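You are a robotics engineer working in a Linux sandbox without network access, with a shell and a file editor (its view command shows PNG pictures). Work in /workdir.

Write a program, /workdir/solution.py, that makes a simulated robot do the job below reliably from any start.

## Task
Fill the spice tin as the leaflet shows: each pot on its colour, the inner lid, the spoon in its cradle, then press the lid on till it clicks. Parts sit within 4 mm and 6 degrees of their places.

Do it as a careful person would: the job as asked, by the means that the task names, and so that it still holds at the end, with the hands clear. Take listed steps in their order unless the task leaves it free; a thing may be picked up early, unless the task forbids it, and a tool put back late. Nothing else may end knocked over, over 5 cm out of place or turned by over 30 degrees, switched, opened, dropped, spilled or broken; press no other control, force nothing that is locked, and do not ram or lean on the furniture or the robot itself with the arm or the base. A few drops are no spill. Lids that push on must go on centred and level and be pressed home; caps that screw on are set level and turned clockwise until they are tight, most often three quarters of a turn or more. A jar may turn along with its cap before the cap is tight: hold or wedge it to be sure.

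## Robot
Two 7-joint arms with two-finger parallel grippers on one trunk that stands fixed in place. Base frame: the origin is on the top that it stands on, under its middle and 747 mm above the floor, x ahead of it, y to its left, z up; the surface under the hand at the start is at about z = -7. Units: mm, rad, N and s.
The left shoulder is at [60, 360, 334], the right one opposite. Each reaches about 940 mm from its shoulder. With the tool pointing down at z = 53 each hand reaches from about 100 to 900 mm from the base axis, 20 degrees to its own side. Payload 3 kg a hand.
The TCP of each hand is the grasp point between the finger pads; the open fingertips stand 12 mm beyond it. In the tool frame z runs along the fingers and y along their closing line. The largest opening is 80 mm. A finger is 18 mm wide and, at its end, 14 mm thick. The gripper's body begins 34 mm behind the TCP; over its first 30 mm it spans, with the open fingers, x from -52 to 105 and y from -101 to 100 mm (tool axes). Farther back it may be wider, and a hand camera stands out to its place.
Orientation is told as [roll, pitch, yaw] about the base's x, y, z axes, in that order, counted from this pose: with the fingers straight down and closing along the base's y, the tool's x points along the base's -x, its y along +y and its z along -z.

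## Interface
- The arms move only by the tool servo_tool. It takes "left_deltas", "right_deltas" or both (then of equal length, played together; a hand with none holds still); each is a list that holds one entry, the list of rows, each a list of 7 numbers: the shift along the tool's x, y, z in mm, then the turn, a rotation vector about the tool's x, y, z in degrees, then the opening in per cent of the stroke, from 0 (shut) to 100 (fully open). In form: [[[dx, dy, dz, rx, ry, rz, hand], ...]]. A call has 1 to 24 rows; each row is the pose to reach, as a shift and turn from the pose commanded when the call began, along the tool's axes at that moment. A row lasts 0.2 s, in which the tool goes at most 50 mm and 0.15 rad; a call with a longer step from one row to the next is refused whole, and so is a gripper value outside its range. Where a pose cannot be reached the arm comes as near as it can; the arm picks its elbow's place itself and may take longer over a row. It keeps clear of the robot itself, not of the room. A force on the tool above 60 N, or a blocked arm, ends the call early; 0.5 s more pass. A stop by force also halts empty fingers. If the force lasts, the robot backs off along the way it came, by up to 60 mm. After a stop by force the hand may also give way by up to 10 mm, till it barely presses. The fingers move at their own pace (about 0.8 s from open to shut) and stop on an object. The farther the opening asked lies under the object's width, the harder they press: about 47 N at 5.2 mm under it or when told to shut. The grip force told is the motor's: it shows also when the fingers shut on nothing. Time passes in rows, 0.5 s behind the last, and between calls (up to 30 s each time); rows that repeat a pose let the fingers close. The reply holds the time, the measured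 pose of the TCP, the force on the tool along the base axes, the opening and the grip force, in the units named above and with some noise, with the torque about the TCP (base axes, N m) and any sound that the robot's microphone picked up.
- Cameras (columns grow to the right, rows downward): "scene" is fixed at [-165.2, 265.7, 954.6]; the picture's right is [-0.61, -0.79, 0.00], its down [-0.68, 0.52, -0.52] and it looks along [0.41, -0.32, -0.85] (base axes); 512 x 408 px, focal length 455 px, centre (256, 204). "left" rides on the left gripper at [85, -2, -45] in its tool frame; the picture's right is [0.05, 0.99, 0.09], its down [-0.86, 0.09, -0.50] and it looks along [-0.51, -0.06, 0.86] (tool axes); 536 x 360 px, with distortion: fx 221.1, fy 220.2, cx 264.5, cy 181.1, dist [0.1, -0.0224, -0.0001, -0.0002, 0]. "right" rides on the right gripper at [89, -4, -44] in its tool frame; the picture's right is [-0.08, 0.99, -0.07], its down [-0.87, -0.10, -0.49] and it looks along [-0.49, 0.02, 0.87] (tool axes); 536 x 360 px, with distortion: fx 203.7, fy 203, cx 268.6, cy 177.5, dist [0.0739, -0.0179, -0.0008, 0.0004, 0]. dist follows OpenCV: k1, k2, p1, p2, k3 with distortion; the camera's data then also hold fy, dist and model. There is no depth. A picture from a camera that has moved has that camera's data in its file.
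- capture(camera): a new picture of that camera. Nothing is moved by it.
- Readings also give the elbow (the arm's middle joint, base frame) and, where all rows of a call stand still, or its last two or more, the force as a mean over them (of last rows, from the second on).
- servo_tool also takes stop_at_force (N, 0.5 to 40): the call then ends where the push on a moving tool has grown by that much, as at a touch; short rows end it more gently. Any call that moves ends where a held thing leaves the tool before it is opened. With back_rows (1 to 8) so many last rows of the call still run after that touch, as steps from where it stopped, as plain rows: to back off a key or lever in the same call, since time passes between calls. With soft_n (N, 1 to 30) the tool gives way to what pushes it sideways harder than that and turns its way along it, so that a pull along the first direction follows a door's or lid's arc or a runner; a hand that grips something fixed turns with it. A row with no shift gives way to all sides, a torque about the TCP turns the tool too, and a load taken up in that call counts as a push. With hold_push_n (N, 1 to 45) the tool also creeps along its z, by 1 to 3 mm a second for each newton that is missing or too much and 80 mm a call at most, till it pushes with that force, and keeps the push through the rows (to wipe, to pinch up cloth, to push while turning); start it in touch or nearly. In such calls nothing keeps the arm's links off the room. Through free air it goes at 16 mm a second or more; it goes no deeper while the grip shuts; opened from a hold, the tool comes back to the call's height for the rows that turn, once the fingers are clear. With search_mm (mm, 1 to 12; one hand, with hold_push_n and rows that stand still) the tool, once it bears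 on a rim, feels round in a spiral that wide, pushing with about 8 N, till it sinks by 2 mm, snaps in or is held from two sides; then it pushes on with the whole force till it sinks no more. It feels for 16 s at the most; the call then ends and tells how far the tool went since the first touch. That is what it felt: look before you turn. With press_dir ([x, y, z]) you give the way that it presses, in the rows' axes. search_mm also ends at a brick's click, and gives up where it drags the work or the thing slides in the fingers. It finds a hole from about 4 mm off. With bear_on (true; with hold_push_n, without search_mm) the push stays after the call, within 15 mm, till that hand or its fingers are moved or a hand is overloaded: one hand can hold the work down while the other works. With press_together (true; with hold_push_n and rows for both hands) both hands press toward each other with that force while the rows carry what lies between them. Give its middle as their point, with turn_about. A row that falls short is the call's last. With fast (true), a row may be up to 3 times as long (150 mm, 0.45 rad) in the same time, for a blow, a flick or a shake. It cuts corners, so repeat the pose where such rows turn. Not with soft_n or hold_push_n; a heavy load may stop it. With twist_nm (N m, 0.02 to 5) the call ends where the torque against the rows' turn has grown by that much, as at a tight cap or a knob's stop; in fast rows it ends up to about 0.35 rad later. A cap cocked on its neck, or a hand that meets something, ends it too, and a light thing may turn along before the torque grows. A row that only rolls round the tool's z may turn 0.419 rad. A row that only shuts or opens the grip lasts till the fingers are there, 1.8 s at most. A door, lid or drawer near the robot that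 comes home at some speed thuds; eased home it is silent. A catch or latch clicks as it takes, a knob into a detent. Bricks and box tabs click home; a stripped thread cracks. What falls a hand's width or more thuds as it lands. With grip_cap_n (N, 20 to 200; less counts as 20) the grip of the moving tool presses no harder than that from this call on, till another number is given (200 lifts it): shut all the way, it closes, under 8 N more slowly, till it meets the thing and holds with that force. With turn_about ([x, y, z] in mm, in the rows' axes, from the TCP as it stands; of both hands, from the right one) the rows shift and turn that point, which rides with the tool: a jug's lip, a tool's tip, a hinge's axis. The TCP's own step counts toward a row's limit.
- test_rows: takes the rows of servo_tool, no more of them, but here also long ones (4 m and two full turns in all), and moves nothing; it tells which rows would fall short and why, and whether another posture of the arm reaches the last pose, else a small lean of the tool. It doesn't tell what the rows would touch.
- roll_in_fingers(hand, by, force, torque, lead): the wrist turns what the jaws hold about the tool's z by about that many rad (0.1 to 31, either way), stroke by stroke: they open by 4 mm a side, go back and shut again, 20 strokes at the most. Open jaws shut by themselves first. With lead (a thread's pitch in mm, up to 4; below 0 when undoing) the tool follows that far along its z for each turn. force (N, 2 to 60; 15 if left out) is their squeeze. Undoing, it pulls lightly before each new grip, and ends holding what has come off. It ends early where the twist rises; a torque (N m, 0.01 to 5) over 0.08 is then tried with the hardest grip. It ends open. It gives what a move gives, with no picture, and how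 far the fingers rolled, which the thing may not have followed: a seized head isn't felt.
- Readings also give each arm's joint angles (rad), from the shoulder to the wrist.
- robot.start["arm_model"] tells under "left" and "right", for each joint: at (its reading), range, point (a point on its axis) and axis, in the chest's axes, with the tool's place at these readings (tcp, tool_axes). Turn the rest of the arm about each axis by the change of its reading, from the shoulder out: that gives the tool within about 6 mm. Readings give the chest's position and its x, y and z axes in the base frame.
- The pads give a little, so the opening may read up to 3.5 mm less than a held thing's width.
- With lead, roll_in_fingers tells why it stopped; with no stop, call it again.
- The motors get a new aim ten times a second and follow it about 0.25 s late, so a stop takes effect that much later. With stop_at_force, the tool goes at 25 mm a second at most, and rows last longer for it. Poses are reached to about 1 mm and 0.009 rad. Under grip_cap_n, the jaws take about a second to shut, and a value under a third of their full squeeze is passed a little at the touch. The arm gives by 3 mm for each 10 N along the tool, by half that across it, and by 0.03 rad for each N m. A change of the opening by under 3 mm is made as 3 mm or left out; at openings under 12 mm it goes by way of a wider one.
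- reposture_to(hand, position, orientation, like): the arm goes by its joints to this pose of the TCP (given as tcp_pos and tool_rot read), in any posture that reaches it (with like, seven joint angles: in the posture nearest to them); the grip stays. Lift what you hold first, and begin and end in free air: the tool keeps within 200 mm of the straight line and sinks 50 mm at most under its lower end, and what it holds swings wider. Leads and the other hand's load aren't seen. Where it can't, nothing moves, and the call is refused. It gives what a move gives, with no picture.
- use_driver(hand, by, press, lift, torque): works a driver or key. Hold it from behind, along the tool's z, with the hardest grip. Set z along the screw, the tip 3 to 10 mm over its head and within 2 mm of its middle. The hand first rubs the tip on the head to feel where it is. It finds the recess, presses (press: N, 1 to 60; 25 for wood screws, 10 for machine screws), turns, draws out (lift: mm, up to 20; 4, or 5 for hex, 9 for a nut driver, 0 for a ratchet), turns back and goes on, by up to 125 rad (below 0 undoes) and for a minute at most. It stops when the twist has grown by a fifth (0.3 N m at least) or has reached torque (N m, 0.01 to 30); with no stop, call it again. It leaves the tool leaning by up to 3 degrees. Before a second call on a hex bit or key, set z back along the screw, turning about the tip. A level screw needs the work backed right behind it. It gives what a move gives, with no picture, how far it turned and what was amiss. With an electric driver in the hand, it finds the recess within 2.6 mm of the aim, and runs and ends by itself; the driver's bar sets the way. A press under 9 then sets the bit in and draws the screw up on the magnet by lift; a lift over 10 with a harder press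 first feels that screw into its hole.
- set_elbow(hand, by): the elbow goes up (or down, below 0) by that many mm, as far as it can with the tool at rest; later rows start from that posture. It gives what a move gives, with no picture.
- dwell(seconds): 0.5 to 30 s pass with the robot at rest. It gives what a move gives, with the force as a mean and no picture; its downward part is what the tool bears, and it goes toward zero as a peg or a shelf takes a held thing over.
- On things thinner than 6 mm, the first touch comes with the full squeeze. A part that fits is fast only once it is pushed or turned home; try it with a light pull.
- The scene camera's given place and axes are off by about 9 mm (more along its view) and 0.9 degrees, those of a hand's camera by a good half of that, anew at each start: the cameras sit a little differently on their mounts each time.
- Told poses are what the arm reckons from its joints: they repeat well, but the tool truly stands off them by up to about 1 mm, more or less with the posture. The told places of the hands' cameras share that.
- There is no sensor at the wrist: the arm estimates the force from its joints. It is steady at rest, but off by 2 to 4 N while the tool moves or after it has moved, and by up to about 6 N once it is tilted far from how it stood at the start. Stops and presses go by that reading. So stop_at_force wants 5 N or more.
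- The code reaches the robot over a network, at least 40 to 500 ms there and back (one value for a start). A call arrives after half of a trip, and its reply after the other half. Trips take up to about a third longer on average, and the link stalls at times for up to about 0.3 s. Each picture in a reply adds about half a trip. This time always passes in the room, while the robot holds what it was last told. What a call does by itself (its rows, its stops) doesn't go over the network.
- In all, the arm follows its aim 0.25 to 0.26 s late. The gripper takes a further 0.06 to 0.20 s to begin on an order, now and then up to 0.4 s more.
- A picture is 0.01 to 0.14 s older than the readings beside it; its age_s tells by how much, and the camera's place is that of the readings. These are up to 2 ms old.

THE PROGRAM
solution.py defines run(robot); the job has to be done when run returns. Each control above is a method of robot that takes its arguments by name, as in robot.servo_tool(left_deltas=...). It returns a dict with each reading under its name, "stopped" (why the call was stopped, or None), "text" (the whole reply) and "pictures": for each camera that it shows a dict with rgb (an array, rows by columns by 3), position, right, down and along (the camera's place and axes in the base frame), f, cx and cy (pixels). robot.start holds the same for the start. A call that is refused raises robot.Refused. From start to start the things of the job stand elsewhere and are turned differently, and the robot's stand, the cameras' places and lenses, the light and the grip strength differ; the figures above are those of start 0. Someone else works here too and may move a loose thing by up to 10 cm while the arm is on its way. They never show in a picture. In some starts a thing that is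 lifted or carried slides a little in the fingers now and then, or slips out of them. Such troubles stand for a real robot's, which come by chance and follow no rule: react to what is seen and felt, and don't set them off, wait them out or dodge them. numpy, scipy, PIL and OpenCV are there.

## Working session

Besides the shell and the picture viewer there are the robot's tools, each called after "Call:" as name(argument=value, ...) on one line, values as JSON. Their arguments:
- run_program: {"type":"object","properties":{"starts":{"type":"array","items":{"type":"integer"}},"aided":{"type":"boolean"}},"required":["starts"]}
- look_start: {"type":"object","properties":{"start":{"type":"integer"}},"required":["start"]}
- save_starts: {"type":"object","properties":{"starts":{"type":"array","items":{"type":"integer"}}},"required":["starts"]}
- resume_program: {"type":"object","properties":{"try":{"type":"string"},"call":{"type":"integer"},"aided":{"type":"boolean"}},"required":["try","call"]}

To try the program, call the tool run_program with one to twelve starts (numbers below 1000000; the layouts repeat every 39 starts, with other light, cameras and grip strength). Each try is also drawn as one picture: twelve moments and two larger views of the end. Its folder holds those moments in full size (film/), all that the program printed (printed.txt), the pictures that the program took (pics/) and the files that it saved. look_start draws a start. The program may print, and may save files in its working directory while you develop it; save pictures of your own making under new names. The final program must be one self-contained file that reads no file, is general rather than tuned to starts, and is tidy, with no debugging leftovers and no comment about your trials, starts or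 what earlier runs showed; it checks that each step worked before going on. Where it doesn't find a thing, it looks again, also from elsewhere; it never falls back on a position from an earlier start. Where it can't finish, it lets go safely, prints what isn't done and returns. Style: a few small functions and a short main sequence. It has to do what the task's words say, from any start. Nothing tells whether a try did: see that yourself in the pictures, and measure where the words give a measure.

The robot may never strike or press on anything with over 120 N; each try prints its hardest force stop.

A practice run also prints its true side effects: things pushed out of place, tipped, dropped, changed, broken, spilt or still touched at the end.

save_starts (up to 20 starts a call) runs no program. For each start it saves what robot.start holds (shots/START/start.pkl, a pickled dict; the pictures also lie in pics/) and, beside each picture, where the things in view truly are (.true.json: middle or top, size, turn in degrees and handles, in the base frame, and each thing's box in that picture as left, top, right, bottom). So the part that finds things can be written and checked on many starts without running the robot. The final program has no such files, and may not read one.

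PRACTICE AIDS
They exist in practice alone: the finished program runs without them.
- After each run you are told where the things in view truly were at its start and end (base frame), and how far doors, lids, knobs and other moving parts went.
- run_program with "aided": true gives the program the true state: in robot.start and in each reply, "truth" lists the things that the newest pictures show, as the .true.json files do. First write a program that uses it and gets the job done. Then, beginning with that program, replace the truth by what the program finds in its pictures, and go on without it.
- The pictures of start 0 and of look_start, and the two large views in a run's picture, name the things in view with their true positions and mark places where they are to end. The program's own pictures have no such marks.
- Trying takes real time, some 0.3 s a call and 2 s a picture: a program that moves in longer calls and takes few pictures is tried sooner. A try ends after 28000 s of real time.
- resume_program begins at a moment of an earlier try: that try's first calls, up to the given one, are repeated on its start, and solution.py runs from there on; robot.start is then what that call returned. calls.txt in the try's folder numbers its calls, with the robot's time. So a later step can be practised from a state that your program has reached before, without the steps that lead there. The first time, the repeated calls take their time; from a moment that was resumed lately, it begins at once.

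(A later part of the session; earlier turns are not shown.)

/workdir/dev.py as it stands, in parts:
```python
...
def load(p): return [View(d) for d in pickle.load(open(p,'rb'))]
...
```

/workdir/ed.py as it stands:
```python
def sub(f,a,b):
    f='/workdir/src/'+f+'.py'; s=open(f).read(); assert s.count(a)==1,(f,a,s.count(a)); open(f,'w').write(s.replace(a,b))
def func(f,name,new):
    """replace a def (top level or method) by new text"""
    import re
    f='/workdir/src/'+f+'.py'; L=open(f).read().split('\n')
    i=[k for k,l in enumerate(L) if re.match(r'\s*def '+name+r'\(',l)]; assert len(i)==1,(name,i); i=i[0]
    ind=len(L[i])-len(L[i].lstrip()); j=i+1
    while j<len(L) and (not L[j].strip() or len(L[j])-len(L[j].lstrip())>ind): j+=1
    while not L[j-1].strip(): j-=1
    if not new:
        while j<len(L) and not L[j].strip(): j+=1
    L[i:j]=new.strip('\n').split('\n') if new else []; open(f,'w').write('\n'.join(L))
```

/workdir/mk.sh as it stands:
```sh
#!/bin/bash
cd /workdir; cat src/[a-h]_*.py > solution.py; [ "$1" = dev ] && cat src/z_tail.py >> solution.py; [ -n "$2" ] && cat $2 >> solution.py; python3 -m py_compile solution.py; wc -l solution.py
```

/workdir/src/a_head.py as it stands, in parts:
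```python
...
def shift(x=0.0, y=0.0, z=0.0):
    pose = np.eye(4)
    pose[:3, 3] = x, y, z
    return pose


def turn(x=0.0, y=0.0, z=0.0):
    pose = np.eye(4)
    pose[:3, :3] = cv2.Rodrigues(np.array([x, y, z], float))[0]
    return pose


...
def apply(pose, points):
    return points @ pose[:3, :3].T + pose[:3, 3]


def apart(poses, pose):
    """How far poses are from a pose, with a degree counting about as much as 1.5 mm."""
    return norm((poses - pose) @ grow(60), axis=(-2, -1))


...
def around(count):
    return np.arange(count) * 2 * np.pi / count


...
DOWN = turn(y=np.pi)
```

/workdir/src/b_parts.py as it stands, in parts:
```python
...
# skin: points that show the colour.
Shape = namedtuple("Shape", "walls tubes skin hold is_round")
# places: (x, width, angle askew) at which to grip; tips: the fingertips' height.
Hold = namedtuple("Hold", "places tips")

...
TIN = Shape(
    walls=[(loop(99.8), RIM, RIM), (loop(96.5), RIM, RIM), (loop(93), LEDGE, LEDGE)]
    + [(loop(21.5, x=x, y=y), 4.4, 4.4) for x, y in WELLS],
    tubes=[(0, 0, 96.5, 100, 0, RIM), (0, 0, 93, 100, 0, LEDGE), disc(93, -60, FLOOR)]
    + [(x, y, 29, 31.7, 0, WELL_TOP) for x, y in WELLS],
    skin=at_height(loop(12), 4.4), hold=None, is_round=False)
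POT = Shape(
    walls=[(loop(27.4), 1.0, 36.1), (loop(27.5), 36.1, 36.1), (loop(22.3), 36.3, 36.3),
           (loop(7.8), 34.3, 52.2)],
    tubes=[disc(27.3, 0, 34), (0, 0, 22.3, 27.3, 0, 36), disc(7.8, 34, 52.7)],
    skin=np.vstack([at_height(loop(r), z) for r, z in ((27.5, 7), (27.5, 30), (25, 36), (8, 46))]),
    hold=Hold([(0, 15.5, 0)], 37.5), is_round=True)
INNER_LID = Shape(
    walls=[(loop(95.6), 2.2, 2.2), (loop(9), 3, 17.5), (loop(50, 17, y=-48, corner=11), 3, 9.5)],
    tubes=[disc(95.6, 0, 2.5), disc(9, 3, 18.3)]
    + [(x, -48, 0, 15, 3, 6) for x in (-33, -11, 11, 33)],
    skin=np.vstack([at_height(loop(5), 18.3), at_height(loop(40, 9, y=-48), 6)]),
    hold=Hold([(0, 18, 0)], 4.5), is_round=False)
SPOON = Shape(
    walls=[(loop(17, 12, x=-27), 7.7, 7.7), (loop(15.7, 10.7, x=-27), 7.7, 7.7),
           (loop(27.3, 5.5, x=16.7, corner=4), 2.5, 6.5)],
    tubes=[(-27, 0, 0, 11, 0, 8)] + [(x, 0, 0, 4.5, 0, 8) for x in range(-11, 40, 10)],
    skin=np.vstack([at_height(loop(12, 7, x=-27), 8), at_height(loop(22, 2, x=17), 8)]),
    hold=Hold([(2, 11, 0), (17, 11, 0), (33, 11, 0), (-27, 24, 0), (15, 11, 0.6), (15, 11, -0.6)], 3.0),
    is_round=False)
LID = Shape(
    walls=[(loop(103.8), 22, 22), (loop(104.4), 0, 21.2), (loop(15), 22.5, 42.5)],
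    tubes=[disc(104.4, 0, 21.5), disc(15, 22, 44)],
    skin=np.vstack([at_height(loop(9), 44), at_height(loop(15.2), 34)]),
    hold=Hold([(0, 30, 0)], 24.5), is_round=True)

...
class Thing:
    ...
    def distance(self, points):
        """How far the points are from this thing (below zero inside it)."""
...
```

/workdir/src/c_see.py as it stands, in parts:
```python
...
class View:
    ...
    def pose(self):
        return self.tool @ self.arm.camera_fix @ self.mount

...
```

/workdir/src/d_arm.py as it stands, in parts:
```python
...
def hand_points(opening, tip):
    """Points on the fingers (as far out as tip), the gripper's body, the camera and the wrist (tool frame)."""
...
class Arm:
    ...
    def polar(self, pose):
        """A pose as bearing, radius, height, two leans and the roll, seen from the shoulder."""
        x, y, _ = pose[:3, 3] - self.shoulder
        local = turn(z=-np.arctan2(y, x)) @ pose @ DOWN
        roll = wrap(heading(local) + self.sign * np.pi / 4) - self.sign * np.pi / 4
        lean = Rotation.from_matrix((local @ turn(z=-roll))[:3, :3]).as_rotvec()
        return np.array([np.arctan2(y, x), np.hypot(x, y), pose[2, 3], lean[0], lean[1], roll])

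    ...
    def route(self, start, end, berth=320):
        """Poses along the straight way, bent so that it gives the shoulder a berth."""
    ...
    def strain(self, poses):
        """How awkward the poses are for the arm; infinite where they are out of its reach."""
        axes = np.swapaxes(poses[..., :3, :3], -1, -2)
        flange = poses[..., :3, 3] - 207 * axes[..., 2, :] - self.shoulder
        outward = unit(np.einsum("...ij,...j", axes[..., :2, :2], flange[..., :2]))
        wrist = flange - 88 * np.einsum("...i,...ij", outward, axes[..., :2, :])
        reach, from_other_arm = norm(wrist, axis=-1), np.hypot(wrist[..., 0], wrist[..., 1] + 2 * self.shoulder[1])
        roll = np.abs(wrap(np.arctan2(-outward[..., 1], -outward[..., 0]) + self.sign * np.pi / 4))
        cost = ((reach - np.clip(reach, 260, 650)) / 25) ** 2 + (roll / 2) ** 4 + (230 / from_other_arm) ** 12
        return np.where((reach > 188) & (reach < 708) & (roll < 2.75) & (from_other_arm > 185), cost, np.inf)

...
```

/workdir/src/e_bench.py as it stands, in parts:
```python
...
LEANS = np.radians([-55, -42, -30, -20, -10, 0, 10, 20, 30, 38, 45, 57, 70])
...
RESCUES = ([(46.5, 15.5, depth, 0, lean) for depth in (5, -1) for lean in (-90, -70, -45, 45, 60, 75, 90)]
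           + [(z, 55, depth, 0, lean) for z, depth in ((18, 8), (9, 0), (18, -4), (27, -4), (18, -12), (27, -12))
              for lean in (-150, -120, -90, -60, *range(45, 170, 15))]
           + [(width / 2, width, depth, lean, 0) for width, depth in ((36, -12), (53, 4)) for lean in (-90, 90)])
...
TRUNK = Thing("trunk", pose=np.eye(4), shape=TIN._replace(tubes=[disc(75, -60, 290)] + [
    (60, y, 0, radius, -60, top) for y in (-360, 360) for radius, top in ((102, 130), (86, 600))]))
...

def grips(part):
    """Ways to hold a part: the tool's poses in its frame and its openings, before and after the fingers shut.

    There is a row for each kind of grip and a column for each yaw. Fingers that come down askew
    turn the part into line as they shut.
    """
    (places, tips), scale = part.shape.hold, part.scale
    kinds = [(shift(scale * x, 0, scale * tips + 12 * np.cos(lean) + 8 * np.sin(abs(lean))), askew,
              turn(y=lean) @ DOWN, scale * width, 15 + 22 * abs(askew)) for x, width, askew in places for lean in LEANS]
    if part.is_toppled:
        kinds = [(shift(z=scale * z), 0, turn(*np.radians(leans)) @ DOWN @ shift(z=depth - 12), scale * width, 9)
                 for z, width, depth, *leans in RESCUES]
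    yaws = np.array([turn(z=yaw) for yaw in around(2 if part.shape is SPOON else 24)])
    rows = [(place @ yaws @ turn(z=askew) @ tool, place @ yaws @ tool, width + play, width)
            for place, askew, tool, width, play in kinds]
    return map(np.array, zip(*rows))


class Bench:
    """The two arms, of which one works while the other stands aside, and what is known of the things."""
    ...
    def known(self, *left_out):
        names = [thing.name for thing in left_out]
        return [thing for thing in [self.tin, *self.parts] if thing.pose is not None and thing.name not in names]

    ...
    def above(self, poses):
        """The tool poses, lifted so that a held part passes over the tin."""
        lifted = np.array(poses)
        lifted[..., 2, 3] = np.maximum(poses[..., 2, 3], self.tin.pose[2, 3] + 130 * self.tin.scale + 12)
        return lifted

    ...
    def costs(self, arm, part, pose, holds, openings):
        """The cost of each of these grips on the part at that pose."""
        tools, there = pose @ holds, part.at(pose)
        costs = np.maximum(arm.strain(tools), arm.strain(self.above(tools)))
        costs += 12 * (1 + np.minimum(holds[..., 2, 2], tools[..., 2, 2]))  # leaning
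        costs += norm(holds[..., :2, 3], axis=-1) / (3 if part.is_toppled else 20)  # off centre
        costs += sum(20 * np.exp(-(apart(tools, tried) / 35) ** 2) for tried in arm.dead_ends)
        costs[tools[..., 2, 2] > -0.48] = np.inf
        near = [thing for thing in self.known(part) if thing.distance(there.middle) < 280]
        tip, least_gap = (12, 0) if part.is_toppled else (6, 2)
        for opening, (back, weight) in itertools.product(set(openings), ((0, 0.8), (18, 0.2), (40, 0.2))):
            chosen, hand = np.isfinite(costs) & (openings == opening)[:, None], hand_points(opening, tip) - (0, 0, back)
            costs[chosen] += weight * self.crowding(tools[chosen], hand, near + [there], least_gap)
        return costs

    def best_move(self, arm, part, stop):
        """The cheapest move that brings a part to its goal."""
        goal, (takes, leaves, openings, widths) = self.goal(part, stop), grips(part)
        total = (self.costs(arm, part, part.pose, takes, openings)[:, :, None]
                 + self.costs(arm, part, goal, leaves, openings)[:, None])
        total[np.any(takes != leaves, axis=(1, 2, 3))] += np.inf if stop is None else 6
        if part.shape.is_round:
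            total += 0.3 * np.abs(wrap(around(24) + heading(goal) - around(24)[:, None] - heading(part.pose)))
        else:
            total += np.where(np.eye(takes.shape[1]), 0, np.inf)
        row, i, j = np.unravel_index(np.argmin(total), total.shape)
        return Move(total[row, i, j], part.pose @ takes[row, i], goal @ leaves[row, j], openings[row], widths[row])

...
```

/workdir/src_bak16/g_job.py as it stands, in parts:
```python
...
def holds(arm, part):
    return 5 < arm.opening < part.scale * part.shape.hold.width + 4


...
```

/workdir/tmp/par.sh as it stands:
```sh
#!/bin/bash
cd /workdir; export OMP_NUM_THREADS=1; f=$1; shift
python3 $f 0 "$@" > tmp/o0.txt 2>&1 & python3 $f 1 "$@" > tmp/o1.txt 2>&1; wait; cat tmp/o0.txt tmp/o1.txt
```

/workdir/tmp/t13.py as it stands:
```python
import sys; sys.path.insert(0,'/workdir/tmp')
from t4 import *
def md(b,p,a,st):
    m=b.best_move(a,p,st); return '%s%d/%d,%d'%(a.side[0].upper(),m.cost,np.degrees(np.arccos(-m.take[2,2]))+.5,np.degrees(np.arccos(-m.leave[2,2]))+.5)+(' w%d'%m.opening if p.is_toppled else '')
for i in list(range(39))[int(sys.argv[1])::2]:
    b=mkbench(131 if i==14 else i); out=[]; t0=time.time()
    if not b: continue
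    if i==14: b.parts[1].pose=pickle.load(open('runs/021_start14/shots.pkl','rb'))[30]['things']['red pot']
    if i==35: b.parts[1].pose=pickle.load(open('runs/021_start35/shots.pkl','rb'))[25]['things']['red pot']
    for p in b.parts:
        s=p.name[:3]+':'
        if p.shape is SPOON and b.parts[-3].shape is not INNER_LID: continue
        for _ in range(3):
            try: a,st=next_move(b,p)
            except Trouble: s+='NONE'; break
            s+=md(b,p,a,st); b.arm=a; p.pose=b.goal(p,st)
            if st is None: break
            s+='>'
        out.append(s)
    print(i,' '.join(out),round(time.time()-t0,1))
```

```bash
cd /workdir && for d in runs/024_start{36,29,34,23,28,38,26,24,31}; do echo $d; grep -B4 -A4 "snap" $d/log.txt | grep -v seated | cut -c1-150,190-290 | sed 's/q \[[^]]*\]//' ; done
```

```text
runs/024_start36
 519.3      servo r [312.3 -64.7 138.5] rot [-0. 10. 61.] F [ 0.2  0.1 -2. ] w 27.7  
 519.3   track held #81 ok sc0.63 mm-1.00 lid c[312.5 -65.5 123.5] yaw-88.4 tilt0.0 ERR [ 0.5  0.5 -0.5] ttilt 0 (0.1s)
 521.1      servo r [312.  -65.3 115.7] rot [-0. 10. 61.] F [-1.6  1.8 -1.4] w 27.7  
 522.8      servo r [312.1 -65.2 107.2] rot [-0. 10. 62.] F [-0.3  1.1 -2.4] w 27.7  
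 524.9      servo r [312.5 -64.6  98.8] rot [-0. 10. 61.] F [ 0.1  0.  -3.5] w 27.7  heard: snap | stopped in ro
 524.9   lower ok dz -0.4 (0.1s)
 527.8      servo r [312.3 -64.5  97.7] rot [ 0. 10. 61.] F [-0.7 -2.1 -1.2] w 27.7  stopped in row 11 (right ha
 530.9      servo r [312.8 -64.   97.5] rot [-0. 10. 61.] F [ -9.7 -13.6  44.8] w 27.7  
 533.2      servo r [312.7 -64.2  97.8] rot [-0. 10. 61.] F [ 1.7 -0.2  1.3] w 36.7  
runs/024_start29
 560.9      servo l [333.1 190.2 128.2] rot [ -1.  10. -76.] F [ 0.  -0.9 -0.3] w 30.0  
 562.6      servo l [332.4 190.2 119.3] rot [ -1.  10. -76.] F [ 0.9 -2.8  0.2] w 30.0  
 564.3      servo l [332.9 190.3 114.1] rot [ -1.  10. -76.] F [ 2.1 -4.3 -1.6] w 30.0  stopped in row 5 (left h
 564.3   lower ok dz 3.0 (0.1s)
 567.1      servo l [332.2 190.5 111.2] rot [ -0.  10. -75.] F [ 2.5 -3.2 -7.3] w 30.0  heard: snap | stopped in
 569.4      servo l [332.2 190.7 111.2] rot [ -0.  10. -75.] F [ 1.3 -0.4  0.5] w 39.0  
 570.5      servo l [333.3 185.9 135.7] rot [ -1.  10. -76.] F [ 0.2 -1.1 -0.7] w 39.0  
 571.6      servo l [334.1 186.7 152.7] rot [ -1.  10. -76.] F [ 0.4 -1.4 -1.4] w 39.0  
 571.6   track #90 ok sc0.76 mm0.23 lid c[332.1 191.3  95.2] yaw-90.1 tilt0.0 ERR [ 0.1 -0.7 -0.8] ttilt 0 (0.2s)
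runs/024_start34
 422.1      servo l [349.8 341.9 124.4] rot [  0.  10. -17.] F [ 0.2 -1.3 -1.9] w 29.8  
 423.7      servo l [350.3 342.8 115.4] rot [  0.  10. -17.] F [ 0.2 -1.5 -2.2] w 29.8  
 425.7      servo l [349.7 342.5 108. ] rot [  0.  10. -17.] F [ 0.3 -0.2 -2.4] w 29.8  stopped in row 7 (left h
 425.7   lower ok dz 0.1 (0.1s)
 428.3      servo l [350.3 342.3 106.7] rot [  0.  10. -17.] F [ 2.3 -1.1 -0.9] w 29.8  heard: snap | stopped in
 429.7      servo l [349.5 342.9 107. ] rot [  0.  10. -17.] F [ 1.6 -0.9 -1.6] w 39.0  
 430.7      servo l [353.6 341.  130.8] rot [  0.  10. -17.] F [ 1.  -1.6 -1.7] w 39.0  
 431.6      servo l [353.6 341.1 149.5] rot [  0.  10. -17.] F [ 1.3 -0.5 -2.8] w 39.0  
 431.6   track #72 ok sc0.79 mm0.25 lid c[349.3 342.6  91.5] yaw-88.4 tilt0.0 ERR [ 0.3 -0.4 -0.5] ttilt 0 (0.2s)
runs/024_start23
 505.9      servo r [259.4 -52.  119.4] rot [ 0. 10. 35.] F [-1.1  0.6 -1.3] w 27.6  stops so far: 1
 507.7      servo r [259.6 -51.8 111. ] rot [ 0. 10. 35.] F [-1.6  0.3 -1.1] w 27.6  stops so far: 1
 509.6      servo r [259.5 -51.2 103.4] rot [-0. 10. 35.] F [-1.5  0.9 -0.3] w 27.6  stops so far: 1 | stopped i
 509.6   lower ok dz 0.9 (0.1s)
 512.0      servo r [259.9 -50.8 101.6] rot [-0. 10. 35.] F [-1.4  1.7 -0.4] w 27.6  heard: snap | stops so far:CH
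 514.2      servo r [259.9 -50.9 101.6] rot [-0. 10. 35.] F [-1.4  1.1  0. ] w 36.8  stops so far: 1
 515.3      servo r [263.7 -49.6 126.1] rot [-0. 10. 35.] F [-2.   1.4 -1.1] w 36.8  stops so far: 1
 516.4      servo r [263.2 -49.7 140.8] rot [-0. 10. 35.] F [-2.3  0.9 -0.9] w 36.8  stops so far: 1
 516.4   track #84 ok sc0.74 mm0.17 lid c[260.3 -51.1  86.5] yaw-85.9 tilt0.0 ERR [ 1.3 -0.1 -0.5] ttilt 0 (0.2s)
runs/024_start28
 567.6      servo l [336.2 -42.5 117.8] rot [  0. -20. -88.] F [ 0.3 -0.7 -1.4] w 28.4  
 569.5      servo l [335.9 -42.7 108.3] rot [  0. -20. -88.] F [-0.2 -0.7 -1.7] w 28.4  
 571.5      servo l [336.5 -42.6 102.1] rot [ -0. -20. -88.] F [ 0.8 -1.1 -1.3] w 28.4  stopped in row 7 (left h
 571.5   lower ok dz 1.3 (0.1s)
 574.3      servo l [336.8 -42.5 100.9] rot [ -0. -20. -88.] F [ 0.8 -0.6 -1.6] w 28.4  heard: snap | stopped in
 575.8      servo l [336.7 -43.  101.3] rot [  0. -20. -88.] F [ 0.4 -0.8  0.3] w 37.4  
 576.9      servo l [336.1 -33.8 124.4] rot [  0. -20. -88.] F [0.7 0.  1.4] w 37.4  
 577.9      servo l [335.9 -34.  138.7] rot [  0. -20. -88.] F [-0.9 -0.4  1.4] w 37.4  
 577.9   track #89 ok sc0.66 mm0.20 lid c[336.7 -42.8  84.6] yaw-87.4 tilt0.0 ERR [-0.3 -0.8 -0.4] ttilt 0 (0.2s)
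runs/024_start38
 504.3      servo r [301.7 -80.8 116.5] rot [-0. 20. 24.] F [-0.4 -0.8 -2.4] w 30.5  
 506.4      servo r [302.3 -80.8 108.9] rot [ 0. 20. 24.] F [ 0.6 -0.8 -3.1] w 30.5  stopped in row 7 (right hand): TOU
 506.4   lower ok dz 0.0 (0.1s)
 509.0      servo r [302.5 -80.9 108.9] rot [ 0. 20. 24.] F [ 1.2 -1.2 -0.8] w 30.5  stopped in row 10 (right hand): TO
 512.0      servo r [302.4 -81.  107.6] rot [ 0. 20. 24.] F [ -8.3 -11.3  40.7] w 30.5  heard: snap
 514.2      servo r [302.4 -80.9 107.6] rot [ 0. 20. 24.] F [ 0.6 -0.6 -0.1] w 39.5  
 515.2      servo r [309.5 -77.6 117.2] rot [ 0. 20. 24.] F [-0.2 -1.3 -1.2] w 39.5  
 516.2      servo r [309.  -77.2 150.4] rot [ 0. 20. 24.] F [ 0.1  0.  -1.9] w 39.5  
 516.2   track #84 ok sc0.73 mm0.20 lid c[301.7 -81.7  91.9] yaw-96.4 tilt0.0 ERR [ 0.7 -0.7 -1.1] ttilt 0 (0.2s)
runs/024_start26
 575.9      servo r [307.8 -70.5 117.4] rot [-0. 10. 48.] F [-1.6 -1.5 -3.2] w 29.8  
 578.0      servo r [308.  -69.2 110.6] rot [-0. 10. 47.] F [ 0.5  0.5 -3.1] w 29.8  stopped in row 7 (right han
 578.0   lower ok dz 0.7 (0.1s)
 580.6      servo r [308.2 -69.2 110.1] rot [ 0. 10. 48.] F [-0.6 -0.1  2.4] w 29.8  stopped in row 10 (right ha
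 583.6      servo r [308.6 -68.5 108.6] rot [ 0. 10. 48.] F [ -4.8 -10.8  42.8] w 29.8  heard: snap
 585.9      servo r [308.3 -69.  108.6] rot [ 0. 10. 48.] F [-1.2 -1.2 -1.4] w 38.7  
 586.9      servo r [309.5 -67.  118.3] rot [ 0. 10. 48.] F [-0.6 -0.2 -1.8] w 38.7  
 588.0      servo r [309.4 -66.8 151.4] rot [ 0. 10. 48.] F [-0.7 -1.8 -2.2] w 38.7  
 588.0   track #96 ok sc0.72 mm0.22 lid c[309.2 -67.8  93.6] yaw-93.2 tilt0.8 ERR [ 1.2  1.2 -1.4] ttilt 0 (0.2s)
runs/024_start24
 576.9      servo l [324.5 305.7 117. ] rot [  0.  20. -28.] F [-0.3  1.5  0.4] w 27.8  
 578.5      servo l [324.2 305.8 108.6] rot [  0.  20. -28.] F [0.  1.7 0.9] w 27.8  
 580.3      servo l [324.1 305.6 101.9] rot [  0.  20. -28.] F [-1.4  1.2  1.5] w 27.8  stopped in row 6 (left h
 580.3   lower ok dz 1.4 (0.1s)
 582.8      servo l [323.9 305.6 100.5] rot [ -0.  20. -28.] F [-4.4  1.4  7.4] w 27.8  heard: snap | stopped in
 584.3      servo l [325.3 305.7 100. ] rot [ -0.  20. -28.] F [-0.1  1.9  3.6] w 36.7  
 585.3      servo l [332.2 302.2 124.2] rot [ -0.  20. -28.] F [-0.2  1.6  3.9] w 36.7  
 586.4      servo l [332.3 301.4 138.5] rot [ -0.  20. -28.] F [-0.7  0.8  3.2] w 36.7  
 586.4   track #88 ok sc0.67 mm0.28 lid c[323.9 305.3  84.3] yaw-87.8 tilt0.0 ERR [-0.1 -0.7 -0.7] ttilt 0 (0.2s)
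runs/024_start31
 637.8      servo l [306.4 260.4 125.9] rot [  0.  20. -27.] F [ 0.   1.2 -1.3] w 28.5  
 639.8      servo l [306.4 260.3 117.6] rot [  0.  20. -27.] F [-0.6  0.   0. ] w 28.5  
 642.0      servo l [306.6 259.9 109.9] rot [ -0.  20. -27.] F [1.2 0.8 1.1] w 28.5  stopped in row 7 (left hand
 642.0   lower ok dz 0.6 (0.1s)
 644.8      servo l [307.  259.9 108.4] rot [ -0.  20. -27.] F [-0.3  1.4  1.8] w 28.5  heard: snap | stopped in
 646.4      servo l [306.9 259.9 108.4] rot [ -0.  20. -27.] F [0.7 0.7 0.9] w 37.5  
 647.8      servo l [314.4 256.8 131.6] rot [ -0.  20. -27.] F [-0.7  1.9  0. ] w 37.5  
 649.4      servo l [314.6 255.7 147.4] rot [ -0.  20. -27.] F [-0.2  1.4  1.1] w 37.5  
 649.4   track #87 ok sc0.82 mm0.19 lid c[306.7 259.8  92.2] yaw-87.0 tilt0.0 ERR [ 0.7 -0.2 -0.8] ttilt 0 (0.2s)
```

```bash
cd /workdir && cat > tmp/e1.py <<'E'
from ed import *
sub('b_parts','''Shape = namedtuple("Shape", "walls tubes skin hold is_round")
# places: (x, width, angle askew) at which to grip; tips: the fingertips' height.
Hold = namedtuple("Hold", "places tips")''','''Shape = namedtuple("Shape", "walls tubes skin holds is_round")
# A place to grip: how wide it is, the fingertips' height and x, how far askew they come, what it counts against it.
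Hold = namedtuple("Hold", "width tips x askew price", defaults=(0, 0, 0))''')
sub('b_parts','hold=None, is_round=False','holds=[], is_round=False')
sub('b_parts','hold=Hold([(0, 15.5, 0)], 37.5)','holds=[Hold(15.5, 37.5), Hold(15.5, 42.5, price=6)]')
sub('b_parts','hold=Hold([(0, 18, 0)], 4.5)','holds=[Hold(18, 4.5)]')
sub('b_parts','''    hold=Hold([(2, 11, 0), (17, 11, 0), (33, 11, 0), (-27, 24, 0), (15, 11, 0.6), (15, 11, -0.6)], 3.0),
    is_round=False)''','''    holds=[Hold(11, 3, x, price=x / 20) for x in (2, 17, 33)] + [Hold(24, 3, -27, price=1.5)]
    + [Hold(11, 3, 15, askew, price=4) for askew in (-0.6, 0.6)], is_round=False)''')
sub('b_parts','hold=Hold([(0, 30, 0)], 24.5)','holds=[Hold(30, 24.5)]')
func('e_bench','grips','''
def grips(part):
    """Ways to hold a part: the tool's poses in its frame before and after the fingers shut, openings and prices.

    There is a row for each kind of grip and a column for each yaw. Fingers that come down askew
    turn the part into line as they shut.
    """
    scale = part.scale
    kinds = [(shift(scale * x, 0, scale * tips + 12 * np.cos(lean) + 8 * np.sin(abs(lean))), askew,
              turn(y=lean) @ DOWN, scale * width, 15 + 22 * abs(askew), price)
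             for width, tips, x, askew, price in part.shape.holds for lean in LEANS]
    if part.is_toppled:
        kinds = [(shift(z=scale * z), 0, turn(*np.radians(leans)) @ DOWN @ shift(z=depth - 12), scale * width, 9,
                  0.7 * (12 - depth) * np.sin(np.radians(norm(leans)))) for z, width, depth, *leans in RESCUES]
    yaws = np.array([turn(z=yaw) for yaw in around(2 if part.shape is SPOON else 24)])
    rows = [(place @ yaws @ turn(z=askew) @ tool, place @ yaws @ tool, width + play, width, price)
            for place, askew, tool, width, play, price in kinds]
    return map(np.array, zip(*rows))
''')
sub('e_bench','''        costs = np.maximum(arm.strain(tools), arm.strain(self.above(tools)))
''','''        costs = arm.strain(np.linspace(tools, self.above(tools), 3)).max(axis=0)
''')
sub('e_bench','''        costs += norm(holds[..., :2, 3], axis=-1) / (3 if part.is_toppled else 20)  # off centre
        costs += sum(20 * np.exp(-(apart(tools, tried) / 35) ** 2) for tried in arm.dead_ends)
''','''        for gap in (apart(tools, tried) for tried in arm.dead_ends):
            costs += np.where(gap < 0.01, np.inf, 20 * np.exp(-(gap / 35) ** 2))
''')
sub('e_bench','goal, (takes, leaves, openings, widths) =','goal, (takes, leaves, openings, widths, prices) =')
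sub('e_bench','''                 + self.costs(arm, part, goal, leaves, openings)[:, None])
        total[np.any(takes != leaves, axis=(1, 2, 3))] += np.inf if stop is None else 6
''','''                 + self.costs(arm, part, goal, leaves, openings)[:, None] + prices[:, None, None])
        total[np.any(takes != leaves, axis=(1, 2, 3))] += np.inf if stop is None else 4
''')
sub('d_arm','''        cost = ((reach - np.clip(reach, 260, 650)) / 25) ** 2 + (roll / 2) ** 4 + (230 / from_other_arm) ** 12
''','''        cost = ((reach - np.clip(reach, 260, 650)) / 25) ** 2 + (215 / reach) ** 20
        cost += (roll / 2) ** 4 + (230 / from_other_arm) ** 12
''')
E
PYTHONPATH=. python3 tmp/e1.py && tmp/par.sh tmp/t13.py | sort -n | cut -c1-260
```

```text
0 pur:L10/10,10 red:L10/10,10 yel:L10/0,0 ora:L10/0,0 gre:R9/0,0 blu:R10/10,10 bla:R9/0,0 inn:R9/0,0 spo:L16/20,20 lid:R11/20,20 3.6
1 pur:L9/0,0 red:L10/0,0 yel:L12/10,10 ora:L10/10,10 gre:R10/10,10 blu:R11/10,10 bla:R9/0,0 inn:R9/0,0 spo:R22/45,45 lid:R12/20,20 3.4
2 pur:L10/10,10 red:L12/0,0 yel:L9/0,0 ora:R9/0,0 gre:R9/0,0 blu:R10/10,10 bla:R10/0,0 inn:R9/0,0 spo:L17/0,0 lid:R12/20,20 3.3
4 pur:L9/0,0 yel:L11/10,10 ora:L9/0,0 gre:L9/0,0 blu:L10/0,0 bla:L11/10,10 inn:L9/10,10 spo:L16/20,20>L7/0,0 lid:R13/20,20 8.5
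5 pur:L9/0,0 red:L10/0,0 yel:L9/0,0 ora:R11/10,10 gre:R10/0,0 blu:L10/10,10 bla:L12/20,20 inn:L9/10,10 spo:L8/10,10 lid:L9/0,0 3.4
6 pur:L11/10,10 red:L9/0,0 yel:L9/0,0 ora:R9/0,0 gre:R9/0,0 blu:R9/0,0 bla:R9/0,0 inn:R9/10,10 spo:L8/10,10 lid:R11/20,20 3.7
8 pur:L10/10,10 red:R10/0,0 yel:R12/10,10 ora:R9/0,0 gre:R10/10,10 blu:R9/0,0 bla:R10/0,0 inn:R10/0,0 spo:R10/20,20>R7/0,0 lid:R11/20,20 6.7
9 pur:L14/20,20 red:L9/0,0 yel:L9/0,0 ora:L12/20,20 gre:L9/0,0 blu:L10/0,0 bla:R9/0,0 inn:R9/0,0 spo:L8/10,10 lid:L14/20,20 3.6
10 pur:R9/0,0 red:R9/0,0 yel:R9/0,0 ora:R9/0,0 gre:R9/0,0 blu:R9/0,0 bla:R13/10,10 inn:R9/0,0 lid:R13/30,30 3.1
11 pur:L9/0,0 red:L10/0,0 yel:L9/0,0 ora:L9/0,0 gre:L11/20,20 blu:L10/10,10 bla:L10/10,10 inn:L9/10,10 spo:L14/20,20>L7/0,0 lid:R11/20,20 9.8
12 pur:L9/0,0 red:L9/0,0 yel:L9/0,0 ora:R9/0,0 gre:R9/0,0 blu:R11/10,10 bla:R10/10,10 inn:R9/0,0 spo:L10/0,0 lid:L13/20,20 3.3
13 pur:L9/0,0 yel:L10/0,0 gre:L10/0,0 blu:L10/0,0 bla:L9/0,0 inn:L9/0,0 spo:R22/45,45 lid:R10/10,10 2.6
14 pur:L9/0,0 red:R21/31,30 yel:R10/0,0 ora:R9/0,0 gre:R10/10,10 blu:R9/0,0 bla:R11/10,10 inn:R9/0,0 spo:L8/10,10 lid:R11/20,20 3.2
15 pur:L13/20,20 red:L11/10,10 yel:L10/10,10 ora:L16/20,20 gre:L27/30,30 blu:L24/30,30 bla:L24/30,30 inn:L12/20,20 spo:L19/45,45 lid:L12/20,20 2.1
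16 pur:L9/0,0 red:L10/0,0 yel:R9/0,0 ora:R9/0,0 gre:R10/10,10 blu:R9/0,0 bla:R11/10,10 inn:R9/0,0 spo:L11/10,10 lid:R10/10,10 3.2
18 pur:L9/0,0 red:L10/0,0 yel:L9/0,0 ora:L10/10,10 gre:R9/0,0 blu:R10/0,0 bla:R10/0,0 inn:R9/0,0 spo:R17/38,38 lid:R11/20,20 3.6
19 pur:L12/20,20 red:L12/20,20 yel:L10/10,10 ora:L9/0,0 gre:L9/0,0 blu:L12/10,10 bla:L9/0,0 inn:L9/0,0 spo:L8/0,0 lid:R13/30,30 3.5
20 pur:R9/0,0 red:R9/0,0 yel:R10/0,0 ora:R9/0,0 gre:R9/0,0 blu:R9/0,0 bla:R10/10,10 inn:R9/0,0 spo:L9/0,0 lid:R10/10,10 3.5
21 pur:L9/0,0 red:L12/20,20 yel:L9/0,0 ora:L9/0,0 gre:R10/0,0 blu:R10/10,10 bla:R9/0,0 inn:R9/0,0 spo:R24/45,45>R8/10,10 lid:R11/20,20 10.5
22 pur:L12/20,20 red:L9/0,0 yel:L9/0,0 ora:L10/10,10 gre:L9/0,0 blu:L11/10,10 bla:R11/10,10 inn:R9/0,0 lid:R13/30,30 3.1
23 pur:L9/0,0 red:R13/20,20 yel:R10/0,0 ora:R11/0,0 gre:R9/0,0 blu:R10/10,10 bla:R10/10,10 inn:R9/0,0 spo:L17/20,20 lid:R11/20,20 3.2
24 pur:L11/20,20 red:L10/10,10 yel:L10/10,10 ora:L34/30,30 gre:L21/20,20 blu:L20/20,20 bla:L20/30,30 inn:L11/20,20 lid:L11/20,20 4.8
25 pur:L10/10,10 red:L9/0,0 yel:L9/0,0 ora:L11/10,10 gre:L12/20,20 blu:L9/0,0 bla:L9/0,0 inn:L9/0,0 spo:L13/10,10 lid:R12/20,20 3.5
27 pur:L14/20,20 red:L10/10,10 yel:L10/10,10 ora:L22/20,20 gre:L15/10,10 blu:L24/30,30 bla:L22/30,30 inn:L12/20,20 spo:L13/30,30>L18/38,38 lid:L12/20,20 5.8
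29 pur:R21/10,10 red:L10/0,0 yel:L9/0,0 ora:L30/30,30 gre:L12/20,20 blu:L12/10,10 bla:L12/20,20 inn:L10/10,10 spo:L9/20,20 lid:L10/10,10 2.9
30 pur:L11/10,10 red:L9/0,0 yel:L9/0,0 ora:R9/0,0 gre:R10/10,10 blu:R9/0,0 bla:R9/0,0 inn:R9/0,0 spo:L8/0,0 lid:R11/20,20 3.4
31 pur:L13/20,20 red:L13/20,20 yel:L10/10,10 gre:L20/30,30 blu:L22/30,30 bla:L19/30,30 inn:L10/20,20 spo:L13/30,30 lid:L11/20,20 1.8
33 pur:L9/0,0 red:R9/0,0 yel:R9/0,0 ora:R9/0,0 gre:R9/0,0 blu:R9/0,0 bla:R10/10,10 inn:R9/0,0 spo:R13/30,30 lid:R10/10,10 3.4
34 pur:L12/20,20 red:L9/0,0 yel:L9/0,0 ora:L13/10,10 gre:L14/10,10 blu:L23/20,20 bla:L15/20,20 inn:L10/10,10 spo:L19/45,45 lid:L11/10,10 2.4
35 pur:L14/20,20 red:L22/44,45>L12/20,20 yel:L11/10,10 ora:L27/30,30 gre:L35/38,38 blu:L26/30,30 bla:L25/30,30 inn:L13/20,20 spo:L9/20,20>L25/57,57 lid:L13/30,30 7.3
37 pur:L9/0,0 red:L9/0,0 yel:L11/10,10 ora:L9/0,0 gre:L9/0,0 blu:R10/10,10 bla:R9/0,0 inn:R9/0,0 spo:L17/20,20>L7/0,0 lid:R11/20,20 10.9
38 pur:R9/0,0 red:R9/0,0 yel:R9/0,0 ora:R10/10,10 gre:R9/0,0 blu:R10/10,10 bla:R10/0,0 inn:R10/20,20 spo:L14/20,20 lid:R12/20,20 3.8
```

```bash
cd /workdir && cat > tmp/mkx5.py <<'E'
import pickle,numpy as np
d=pickle.load(open('runs/024_start14/shots.pkl','rb'))
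d=[x for x in d if x['tag']<148][-1]
T={k:np.round(v,5).tolist() for k,v in d['things'].items()}
open('tmp/x5.py','w').write('''

import pickle
T=%r
def run(robot):
    b=Bench(robot); SH={'tin':TIN,'inner lid':INNER_LID,'spoon':SPOON,'lid':LID}
    X={n:Thing(n,SH.get(n,POT),%r,np.array(p)) for n,p in T.items()}
    b.tin=X['tin']; b.layout=b.tin.pose; b.parts=[t for n,t in X.items() if n!='tin']; part=X['red pot']; arm=b.arm=b.arms[1]
    takes,leaves,op,w,pr=grips(part); out=[]
    real=b.costs(arm,part,part.pose,takes,op)
    for i in range(len(takes)):
        for j in range(24):
            P=part.pose@takes[i,j]; pts=apply(P,hand_points(op[i],6)); ptsa=apply(b.above(P),hand_points(op[i],6))
            g=min(t.distance(pts).min() for t in b.known()); gt=min(TRUNK.distance(pts).min(),TRUNK.distance(ptsa).min())
            roll=arm.polar(P)[5]+arm.sign*np.pi/4
            if gt<-35 or abs(roll)>2.9 or P[2,2]>-0.5: continue
            arm.width=op[i]
            try: t=robot.test_rows(**arm.rows([*arm.route(arm.pose,b.above(P)),P]))['text']
            except robot.Refused as e: t='REFUSED'+str(e)
            print(i,j,'lean',round(np.degrees(LEANS[i%%13])),'cost %%.1f gap %%.1f trunk %%.1f low %%.0f strain %%.1f'%%(real[i,j],g,gt,pts[:,2].min(),arm.strain(P[None])[0]),t[11:110])
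'''%(T,d['scale']))
E
python3 tmp/mkx5.py && ./mk.sh x tmp/x5.py
```

```text
1234 solution.py
```

Call:
resume_program(try="024_start14", call=90)

```text
start 14: the program ran to its end; ended at 184 s after 127 calls; force stops 0; side effects: none; picture: runs/026_start14/film.png
truly, at the start (base frame, mm): yellow spice pot middle [486.0, -8.0, 38.0], turned -170.0 degrees; red spice pot middle [131.0, 248.0, 33.0], turned 153.0 degrees; green spice pot middle [267.0, 302.0, 38.0], turned -72.0 degrees; black spice pot middle [383.0, 358.0, 26.0], turned 119.0 degrees; blue spice pot middle [414.0, 190.0, 38.0], turned -154.0 degrees; orange spice pot middle [159.0, 186.0, 38.0], turned -90.0 degrees; purple spice pot middle [419.0, 272.0, 38.0], turned 92.0 degrees; flat inner lid middle [437.0, -258.0, 20.0], turned 10.0 degrees; brass spice spoon middle [261.0, -250.0, 22.0], turned -83.0 degrees; spice tin lid middle [326.0, -469.0, 33.0], turned -32.0 degrees; leaflet middle [644.0, -80.0, 132.0], turned -84.0 degrees
truly, at the end (base frame, mm): yellow spice pot middle [486.0, -8.0, 38.0], turned -170.0 degrees; red spice pot middle [131.0, 248.0, 33.0], turned 153.0 degrees; green spice pot middle [267.0, 302.0, 38.0], turned -72.0 degrees; black spice pot middle [383.0, 358.0, 26.0], turned 119.0 degrees; blue spice pot middle [414.0, 190.0, 38.0], turned -154.0 degrees; orange spice pot middle [159.0, 186.0, 38.0], turned -90.0 degrees; purple spice pot middle [319.0, -38.0, 42.0], turned 98.0 degrees; flat inner lid middle [437.0, -258.0, 20.0], turned 10.0 degrees; brass spice spoon middle [261.0, -250.0, 22.0], turned -83.0 degrees; spice tin lid middle [326.0, -469.0, 33.0], turned -32.0 degrees; steel spice tin middle [319.0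, -38.0, 48.0], turned -83.0 degrees; wooden tasting tray middle [431.0, 858.0, 9.0], turned -84.0 degrees
 28.0 mm and 0.332 rad
22 16 lean 38 cost inf gap 7.5 trunk -27.8 low 42 strain 0.4 would fall short: row 6, 7 (row 6: the arm would meet the robot's body; short by 28.0 mm and 0.227 
22 22 lean 38 cost inf gap 7.5 trunk -22.1 low 46 strain 3.0 would fall short: row 7 (row 7: the arm would meet the robot's body; short by 90.0 mm and 0.0 rad; 
22 23 lean 38 cost inf gap 7.5 trunk -17.4 low 49 strain 2.2 would fall short: row 6, 7 (row 6: the arm would meet the robot's body; short by 8.0 mm and 0.105 r
23 0 lean 45 cost inf gap 7.5 trunk -25.5 low 50 strain 1.7 would fall short: row 6, 7 (row 6: the arm would meet the other arm; short by 23.0 mm and 0.262 rad
23 16 lean 45 cost inf gap 7.5 trunk -24.0 low 36 strain 0.3 would fall short: row 6, 7 (row 6: the arm would meet the robot's body; short by 26.0 mm and 0.209 
23 18 lean 45 cost inf gap 7.5 trunk -30.8 low 36 strain 1.7 would fall short: row 6, 7 (row 6: the arm would meet the robot's body; short by 16.0 mm and 0.175 
23 19 lean 45 cost inf gap 7.5 trunk -24.5 low 39 strain inf s in reach
23 22 lean 45 cost inf gap 7.5 trunk -16.8 low 46 strain 2.6 would fall short: row 7 (row 7: the arm would meet the robot's body; short by 91.0 mm and 0.0 rad; 
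23 23 lean 45 cost inf gap 7.5 trunk -13.8 low 48 strain 1.9 would fall short: row 6, 7 (row 6: the arm would meet the robot's body; short by 8.0 mm and 0.105 r
24 0 lean 57 cost inf gap 7.5 trunk -25.6 low 49 strain 1.4 would fall short: row 6, 7 (row 6: the arm would meet the robot's body; short by 13.0 mm and 0.157 
24 19 lean 57 cost inf gap 0.4 trunk 0.2 low 30 strain inf would fall short: row 6, 7 (row 6: joint 6 at its end (1 is at the shoulder); short by 37.0 mm and 
24 22 lean 57 cost inf gap 6.1 trunk -4.2 low 44 strain 2.1 would fall short: row 7 (row 7: the arm would meet the robot's body; short by 90.0 mm and 0.0 rad; 
24 23 lean 57 cost inf gap 7.5 trunk -5.3 low 46 strain 1.6 would fall short: row 6, 7 (row 6: the arm would meet the robot's body; short by 8.0 mm and 0.105 r
25 0 lean 70 cost inf gap -1.5 trunk -21.0 low 47 strain 1.3 would fall short: row 6, 7 (row 6: the arm would meet the robot's body; short by 11.0 mm and 0.14 r
25 22 lean 70 cost inf gap 0.0 trunk 6.4 low 41 strain 1.7 would fall short: row 7 (row 7: the arm would meet the robot's body; short by 90.0 mm and 0.0 rad; 
25 23 lean 70 cost inf gap 2.5 trunk 0.9 low 44 strain 1.5 would fall short: row 6, 7 (row 6: the arm would meet the robot's body; short by 8.0 mm and 0.105 r
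```

```bash
cd /workdir && sed 's/would fall short: //; s/the arm would meet the//' runs/026_start14/printed.txt | awk '$8>-8 && $10>-15' | cut -c1-150
```

```text
0 10 lean -55 cost inf gap -3.0 trunk 6.2 low 4 strain 0.0 row 7 (row 7:  robot's body; short by 94.0 mm and 0.0 rad; 
0 11 lean -55 cost inf gap 4.1 trunk -5.2 low 10 strain 0.1 row 6, 7 (row 6:  robot's body; short by 10.0 mm and 0.035 
1 7 lean -42 cost inf gap -5.0 trunk 0.7 low 3 strain 0.0 s in reach
1 8 lean -42 cost inf gap -4.6 trunk 16.7 low 13 strain 0.0 s in reach
1 9 lean -42 cost inf gap -2.3 trunk 11.7 low 23 strain 0.0 s in reach
1 10 lean -42 cost 8.9 gap 5.3 trunk 4.8 low 32 strain 0.1 row 7 (row 7:  robot's body; short by 95.0 mm and 0.0 rad; 
1 11 lean -42 cost inf gap 5.3 trunk -14.4 low 39 strain 0.2 row 6, 7 (row 6:  robot's body; short by 7.0 mm and 0.017 r
2 5 lean -30 cost inf gap 6.2 trunk -9.2 low 6 strain 0.2 row 6, 7 (row 6:  robot's body; short by 19.0 mm and 0.122 
2 6 lean -30 cost inf gap 6.2 trunk -1.8 low 16 strain 0.1 row 6, 7 (row 6:  robot's body; short by 6.0 mm and 0.035 r
2 7 lean -30 cost inf gap 5.3 trunk 3.0 low 27 strain 0.0 row 7 (row 7:  robot's body; short by 42.0 mm and 0.0 rad; 
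2 8 lean -30 cost inf gap 4.1 trunk 1.4 low 38 strain 0.1 row 7 (row 7:  robot's body; short by 39.0 mm and 0.0 rad; 
2 9 lean -30 cost inf gap 3.7 trunk -1.8 low 41 strain 0.1 row 7 (row 7:  robot's body; short by 38.0 mm and 0.0 rad; 
2 10 lean -30 cost inf gap 6.2 trunk -4.1 low 43 strain 0.2 row 7 (row 7:  robot's body; short by 97.0 mm and 0.0 rad; 
3 6 lean -20 cost inf gap 6.8 trunk -13.1 low 36 strain 0.2 row 6, 7 (row 6:  robot's body; short by 5.0 mm and 0.017 r
3 7 lean -20 cost inf gap 6.8 trunk -9.4 low 39 strain 0.1 row 7 (row 7:  robot's body; short by 50.0 mm and 0.0 rad; 
3 8 lean -20 cost inf gap 6.8 trunk -5.3 low 40 strain 0.2 row 7 (row 7:  robot's body; short by 50.0 mm and 0.0 rad; 
3 9 lean -20 cost inf gap 6.8 trunk -8.5 low 41 strain 0.2 row 7 (row 7:  robot's body; short by 50.0 mm and 0.0 rad; 
3 10 lean -20 cost inf gap 6.8 trunk -11.7 low 44 strain 0.4 row 7 (row 7:  robot's body; short by 97.0 mm and 0.0 rad; 
4 8 lean -10 cost inf gap 7.2 trunk -13.4 low 40 strain 0.6 row 7 (row 7:  robot's body; short by 58.0 mm and 0.0 rad; 
10 23 lean 45 cost inf gap 5.0 trunk -12.3 low 43 strain 1.9 row 6, 7 (row 6:  robot's body; short by 8.0 mm and 0.105 r
11 19 lean 57 cost inf gap 0.5 trunk 0.2 low 25 strain inf row 6, 7 (row 6: joint 6 at its end (1 is at the shoulder); short by 36.0 mm and 
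11 22 lean 57 cost inf gap 2.6 trunk -4.3 low 39 strain 2.1 row 7 (row 7:  robot's body; short by 93.0 mm and 0.0 rad; 
11 23 lean 57 cost inf gap 3.9 trunk -3.8 low 41 strain 1.6 row 6, 7 (row 6:  robot's body; short by 8.0 mm and 0.105 r
12 22 lean 70 cost inf gap -4.5 trunk 7.3 low 36 strain 1.7 row 7 (row 7:  robot's body; short by 93.0 mm and 0.0 rad; 
12 23 lean 70 cost inf gap 2.6 trunk 1.8 low 39 strain 1.5 row 6, 7 (row 6:  robot's body; short by 8.0 mm and 0.105 r
13 10 lean -55 cost inf gap -4.4 trunk 5.3 low 9 strain 0.0 row 7 (row 7:  robot's body; short by 90.0 mm and 0.0 rad; 
13 11 lean -55 cost inf gap 4.9 trunk -6.7 low 15 strain 0.1 row 6, 7 (row 6:  robot's body; short by 11.0 mm and 0.035 
14 7 lean -42 cost inf gap -2.6 trunk -0.6 low 7 strain 0.0 s in reach
14 8 lean -42 cost inf gap -3.8 trunk 16.2 low 18 strain 0.0 s in reach
14 9 lean -42 cost inf gap -1.0 trunk 11.2 low 28 strain 0.0 s in reach
14 10 lean -42 cost 8.7 gap 4.8 trunk 5.0 low 37 strain 0.1 row 7 (row 7:  robot's body; short by 91.0 mm and 0.0 rad; 
15 5 lean -30 cost inf gap 7.5 trunk -8.5 low 11 strain 0.2 row 6, 7 (row 6:  robot's body; short by 19.0 mm and 0.122 
15 6 lean -30 cost inf gap 7.5 trunk -1.9 low 21 strain 0.1 row 6, 7 (row 6:  robot's body; short by 6.0 mm and 0.035 r
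15 7 lean -30 cost inf gap 7.5 trunk 3.0 low 32 strain 0.0 row 7 (row 7:  robot's body; short by 38.0 mm and 0.0 rad; 
15 8 lean -30 cost 8.2 gap 6.2 trunk 5.1 low 43 strain 0.1 row 7 (row 7:  robot's body; short by 34.0 mm and 0.0 rad; 
15 9 lean -30 cost 14.3 gap 7.5 trunk 2.9 low 45 strain 0.1 row 7 (row 7:  robot's body; short by 34.0 mm and 0.0 rad; 
15 10 lean -30 cost inf gap 7.5 trunk -2.0 low 47 strain 0.2 row 7 (row 7:  robot's body; short by 92.0 mm and 0.0 rad; 
16 6 lean -20 cost inf gap 7.6 trunk -8.4 low 41 strain 0.2 row 6, 7 (row 6:  robot's body; short by 5.0 mm and 0.017 r
16 7 lean -20 cost inf gap 7.6 trunk -9.5 low 43 strain 0.1 row 7 (row 7:  robot's body; short by 46.0 mm and 0.0 rad; 
16 8 lean -20 cost inf gap 7.6 trunk -2.6 low 44 strain 0.2 row 7 (row 7:  robot's body; short by 46.0 mm and 0.0 rad; 
16 9 lean -20 cost inf gap 7.6 trunk -3.8 low 46 strain 0.2 row 7 (row 7:  robot's body; short by 45.0 mm and 0.0 rad; 
16 10 lean -20 cost inf gap 7.6 trunk -8.3 low 48 strain 0.4 row 7 (row 7:  robot's body; short by 93.0 mm and 0.0 rad; 
17 6 lean -10 cost inf gap 7.5 trunk -14.4 low 43 strain 0.5 row 6, 7 (row 6:  other arm; short by 5.0 mm and 0.017 rad;
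17 8 lean -10 cost inf gap 7.5 trunk -13.3 low 45 strain 0.6 row 7 (row 7:  robot's body; short by 54.0 mm and 0.0 rad; 
17 9 lean -10 cost inf gap 7.5 trunk -12.7 low 46 strain 0.7 row 7 (row 7:  robot's body; short by 55.0 mm and 0.0 rad; 
23 23 lean 45 cost inf gap 7.5 trunk -13.8 low 48 strain 1.9 row 6, 7 (row 6:  robot's body; short by 8.0 mm and 0.105 r
24 19 lean 57 cost inf gap 0.4 trunk 0.2 low 30 strain inf row 6, 7 (row 6: joint 6 at its end (1 is at the shoulder); short by 37.0 mm and 
24 22 lean 57 cost inf gap 6.1 trunk -4.2 low 44 strain 2.1 row 7 (row 7:  robot's body; short by 90.0 mm and 0.0 rad; 
24 23 lean 57 cost inf gap 7.5 trunk -5.3 low 46 strain 1.6 row 6, 7 (row 6:  robot's body; short by 8.0 mm and 0.105 r
25 22 lean 70 cost inf gap 0.0 trunk 6.4 low 41 strain 1.7 row 7 (row 7:  robot's body; short by 90.0 mm and 0.0 rad; 
25 23 lean 70 cost inf gap 2.5 trunk 0.9 low 44 strain 1.5 row 6, 7 (row 6:  robot's body; short by 8.0 mm and 0.105 r
```

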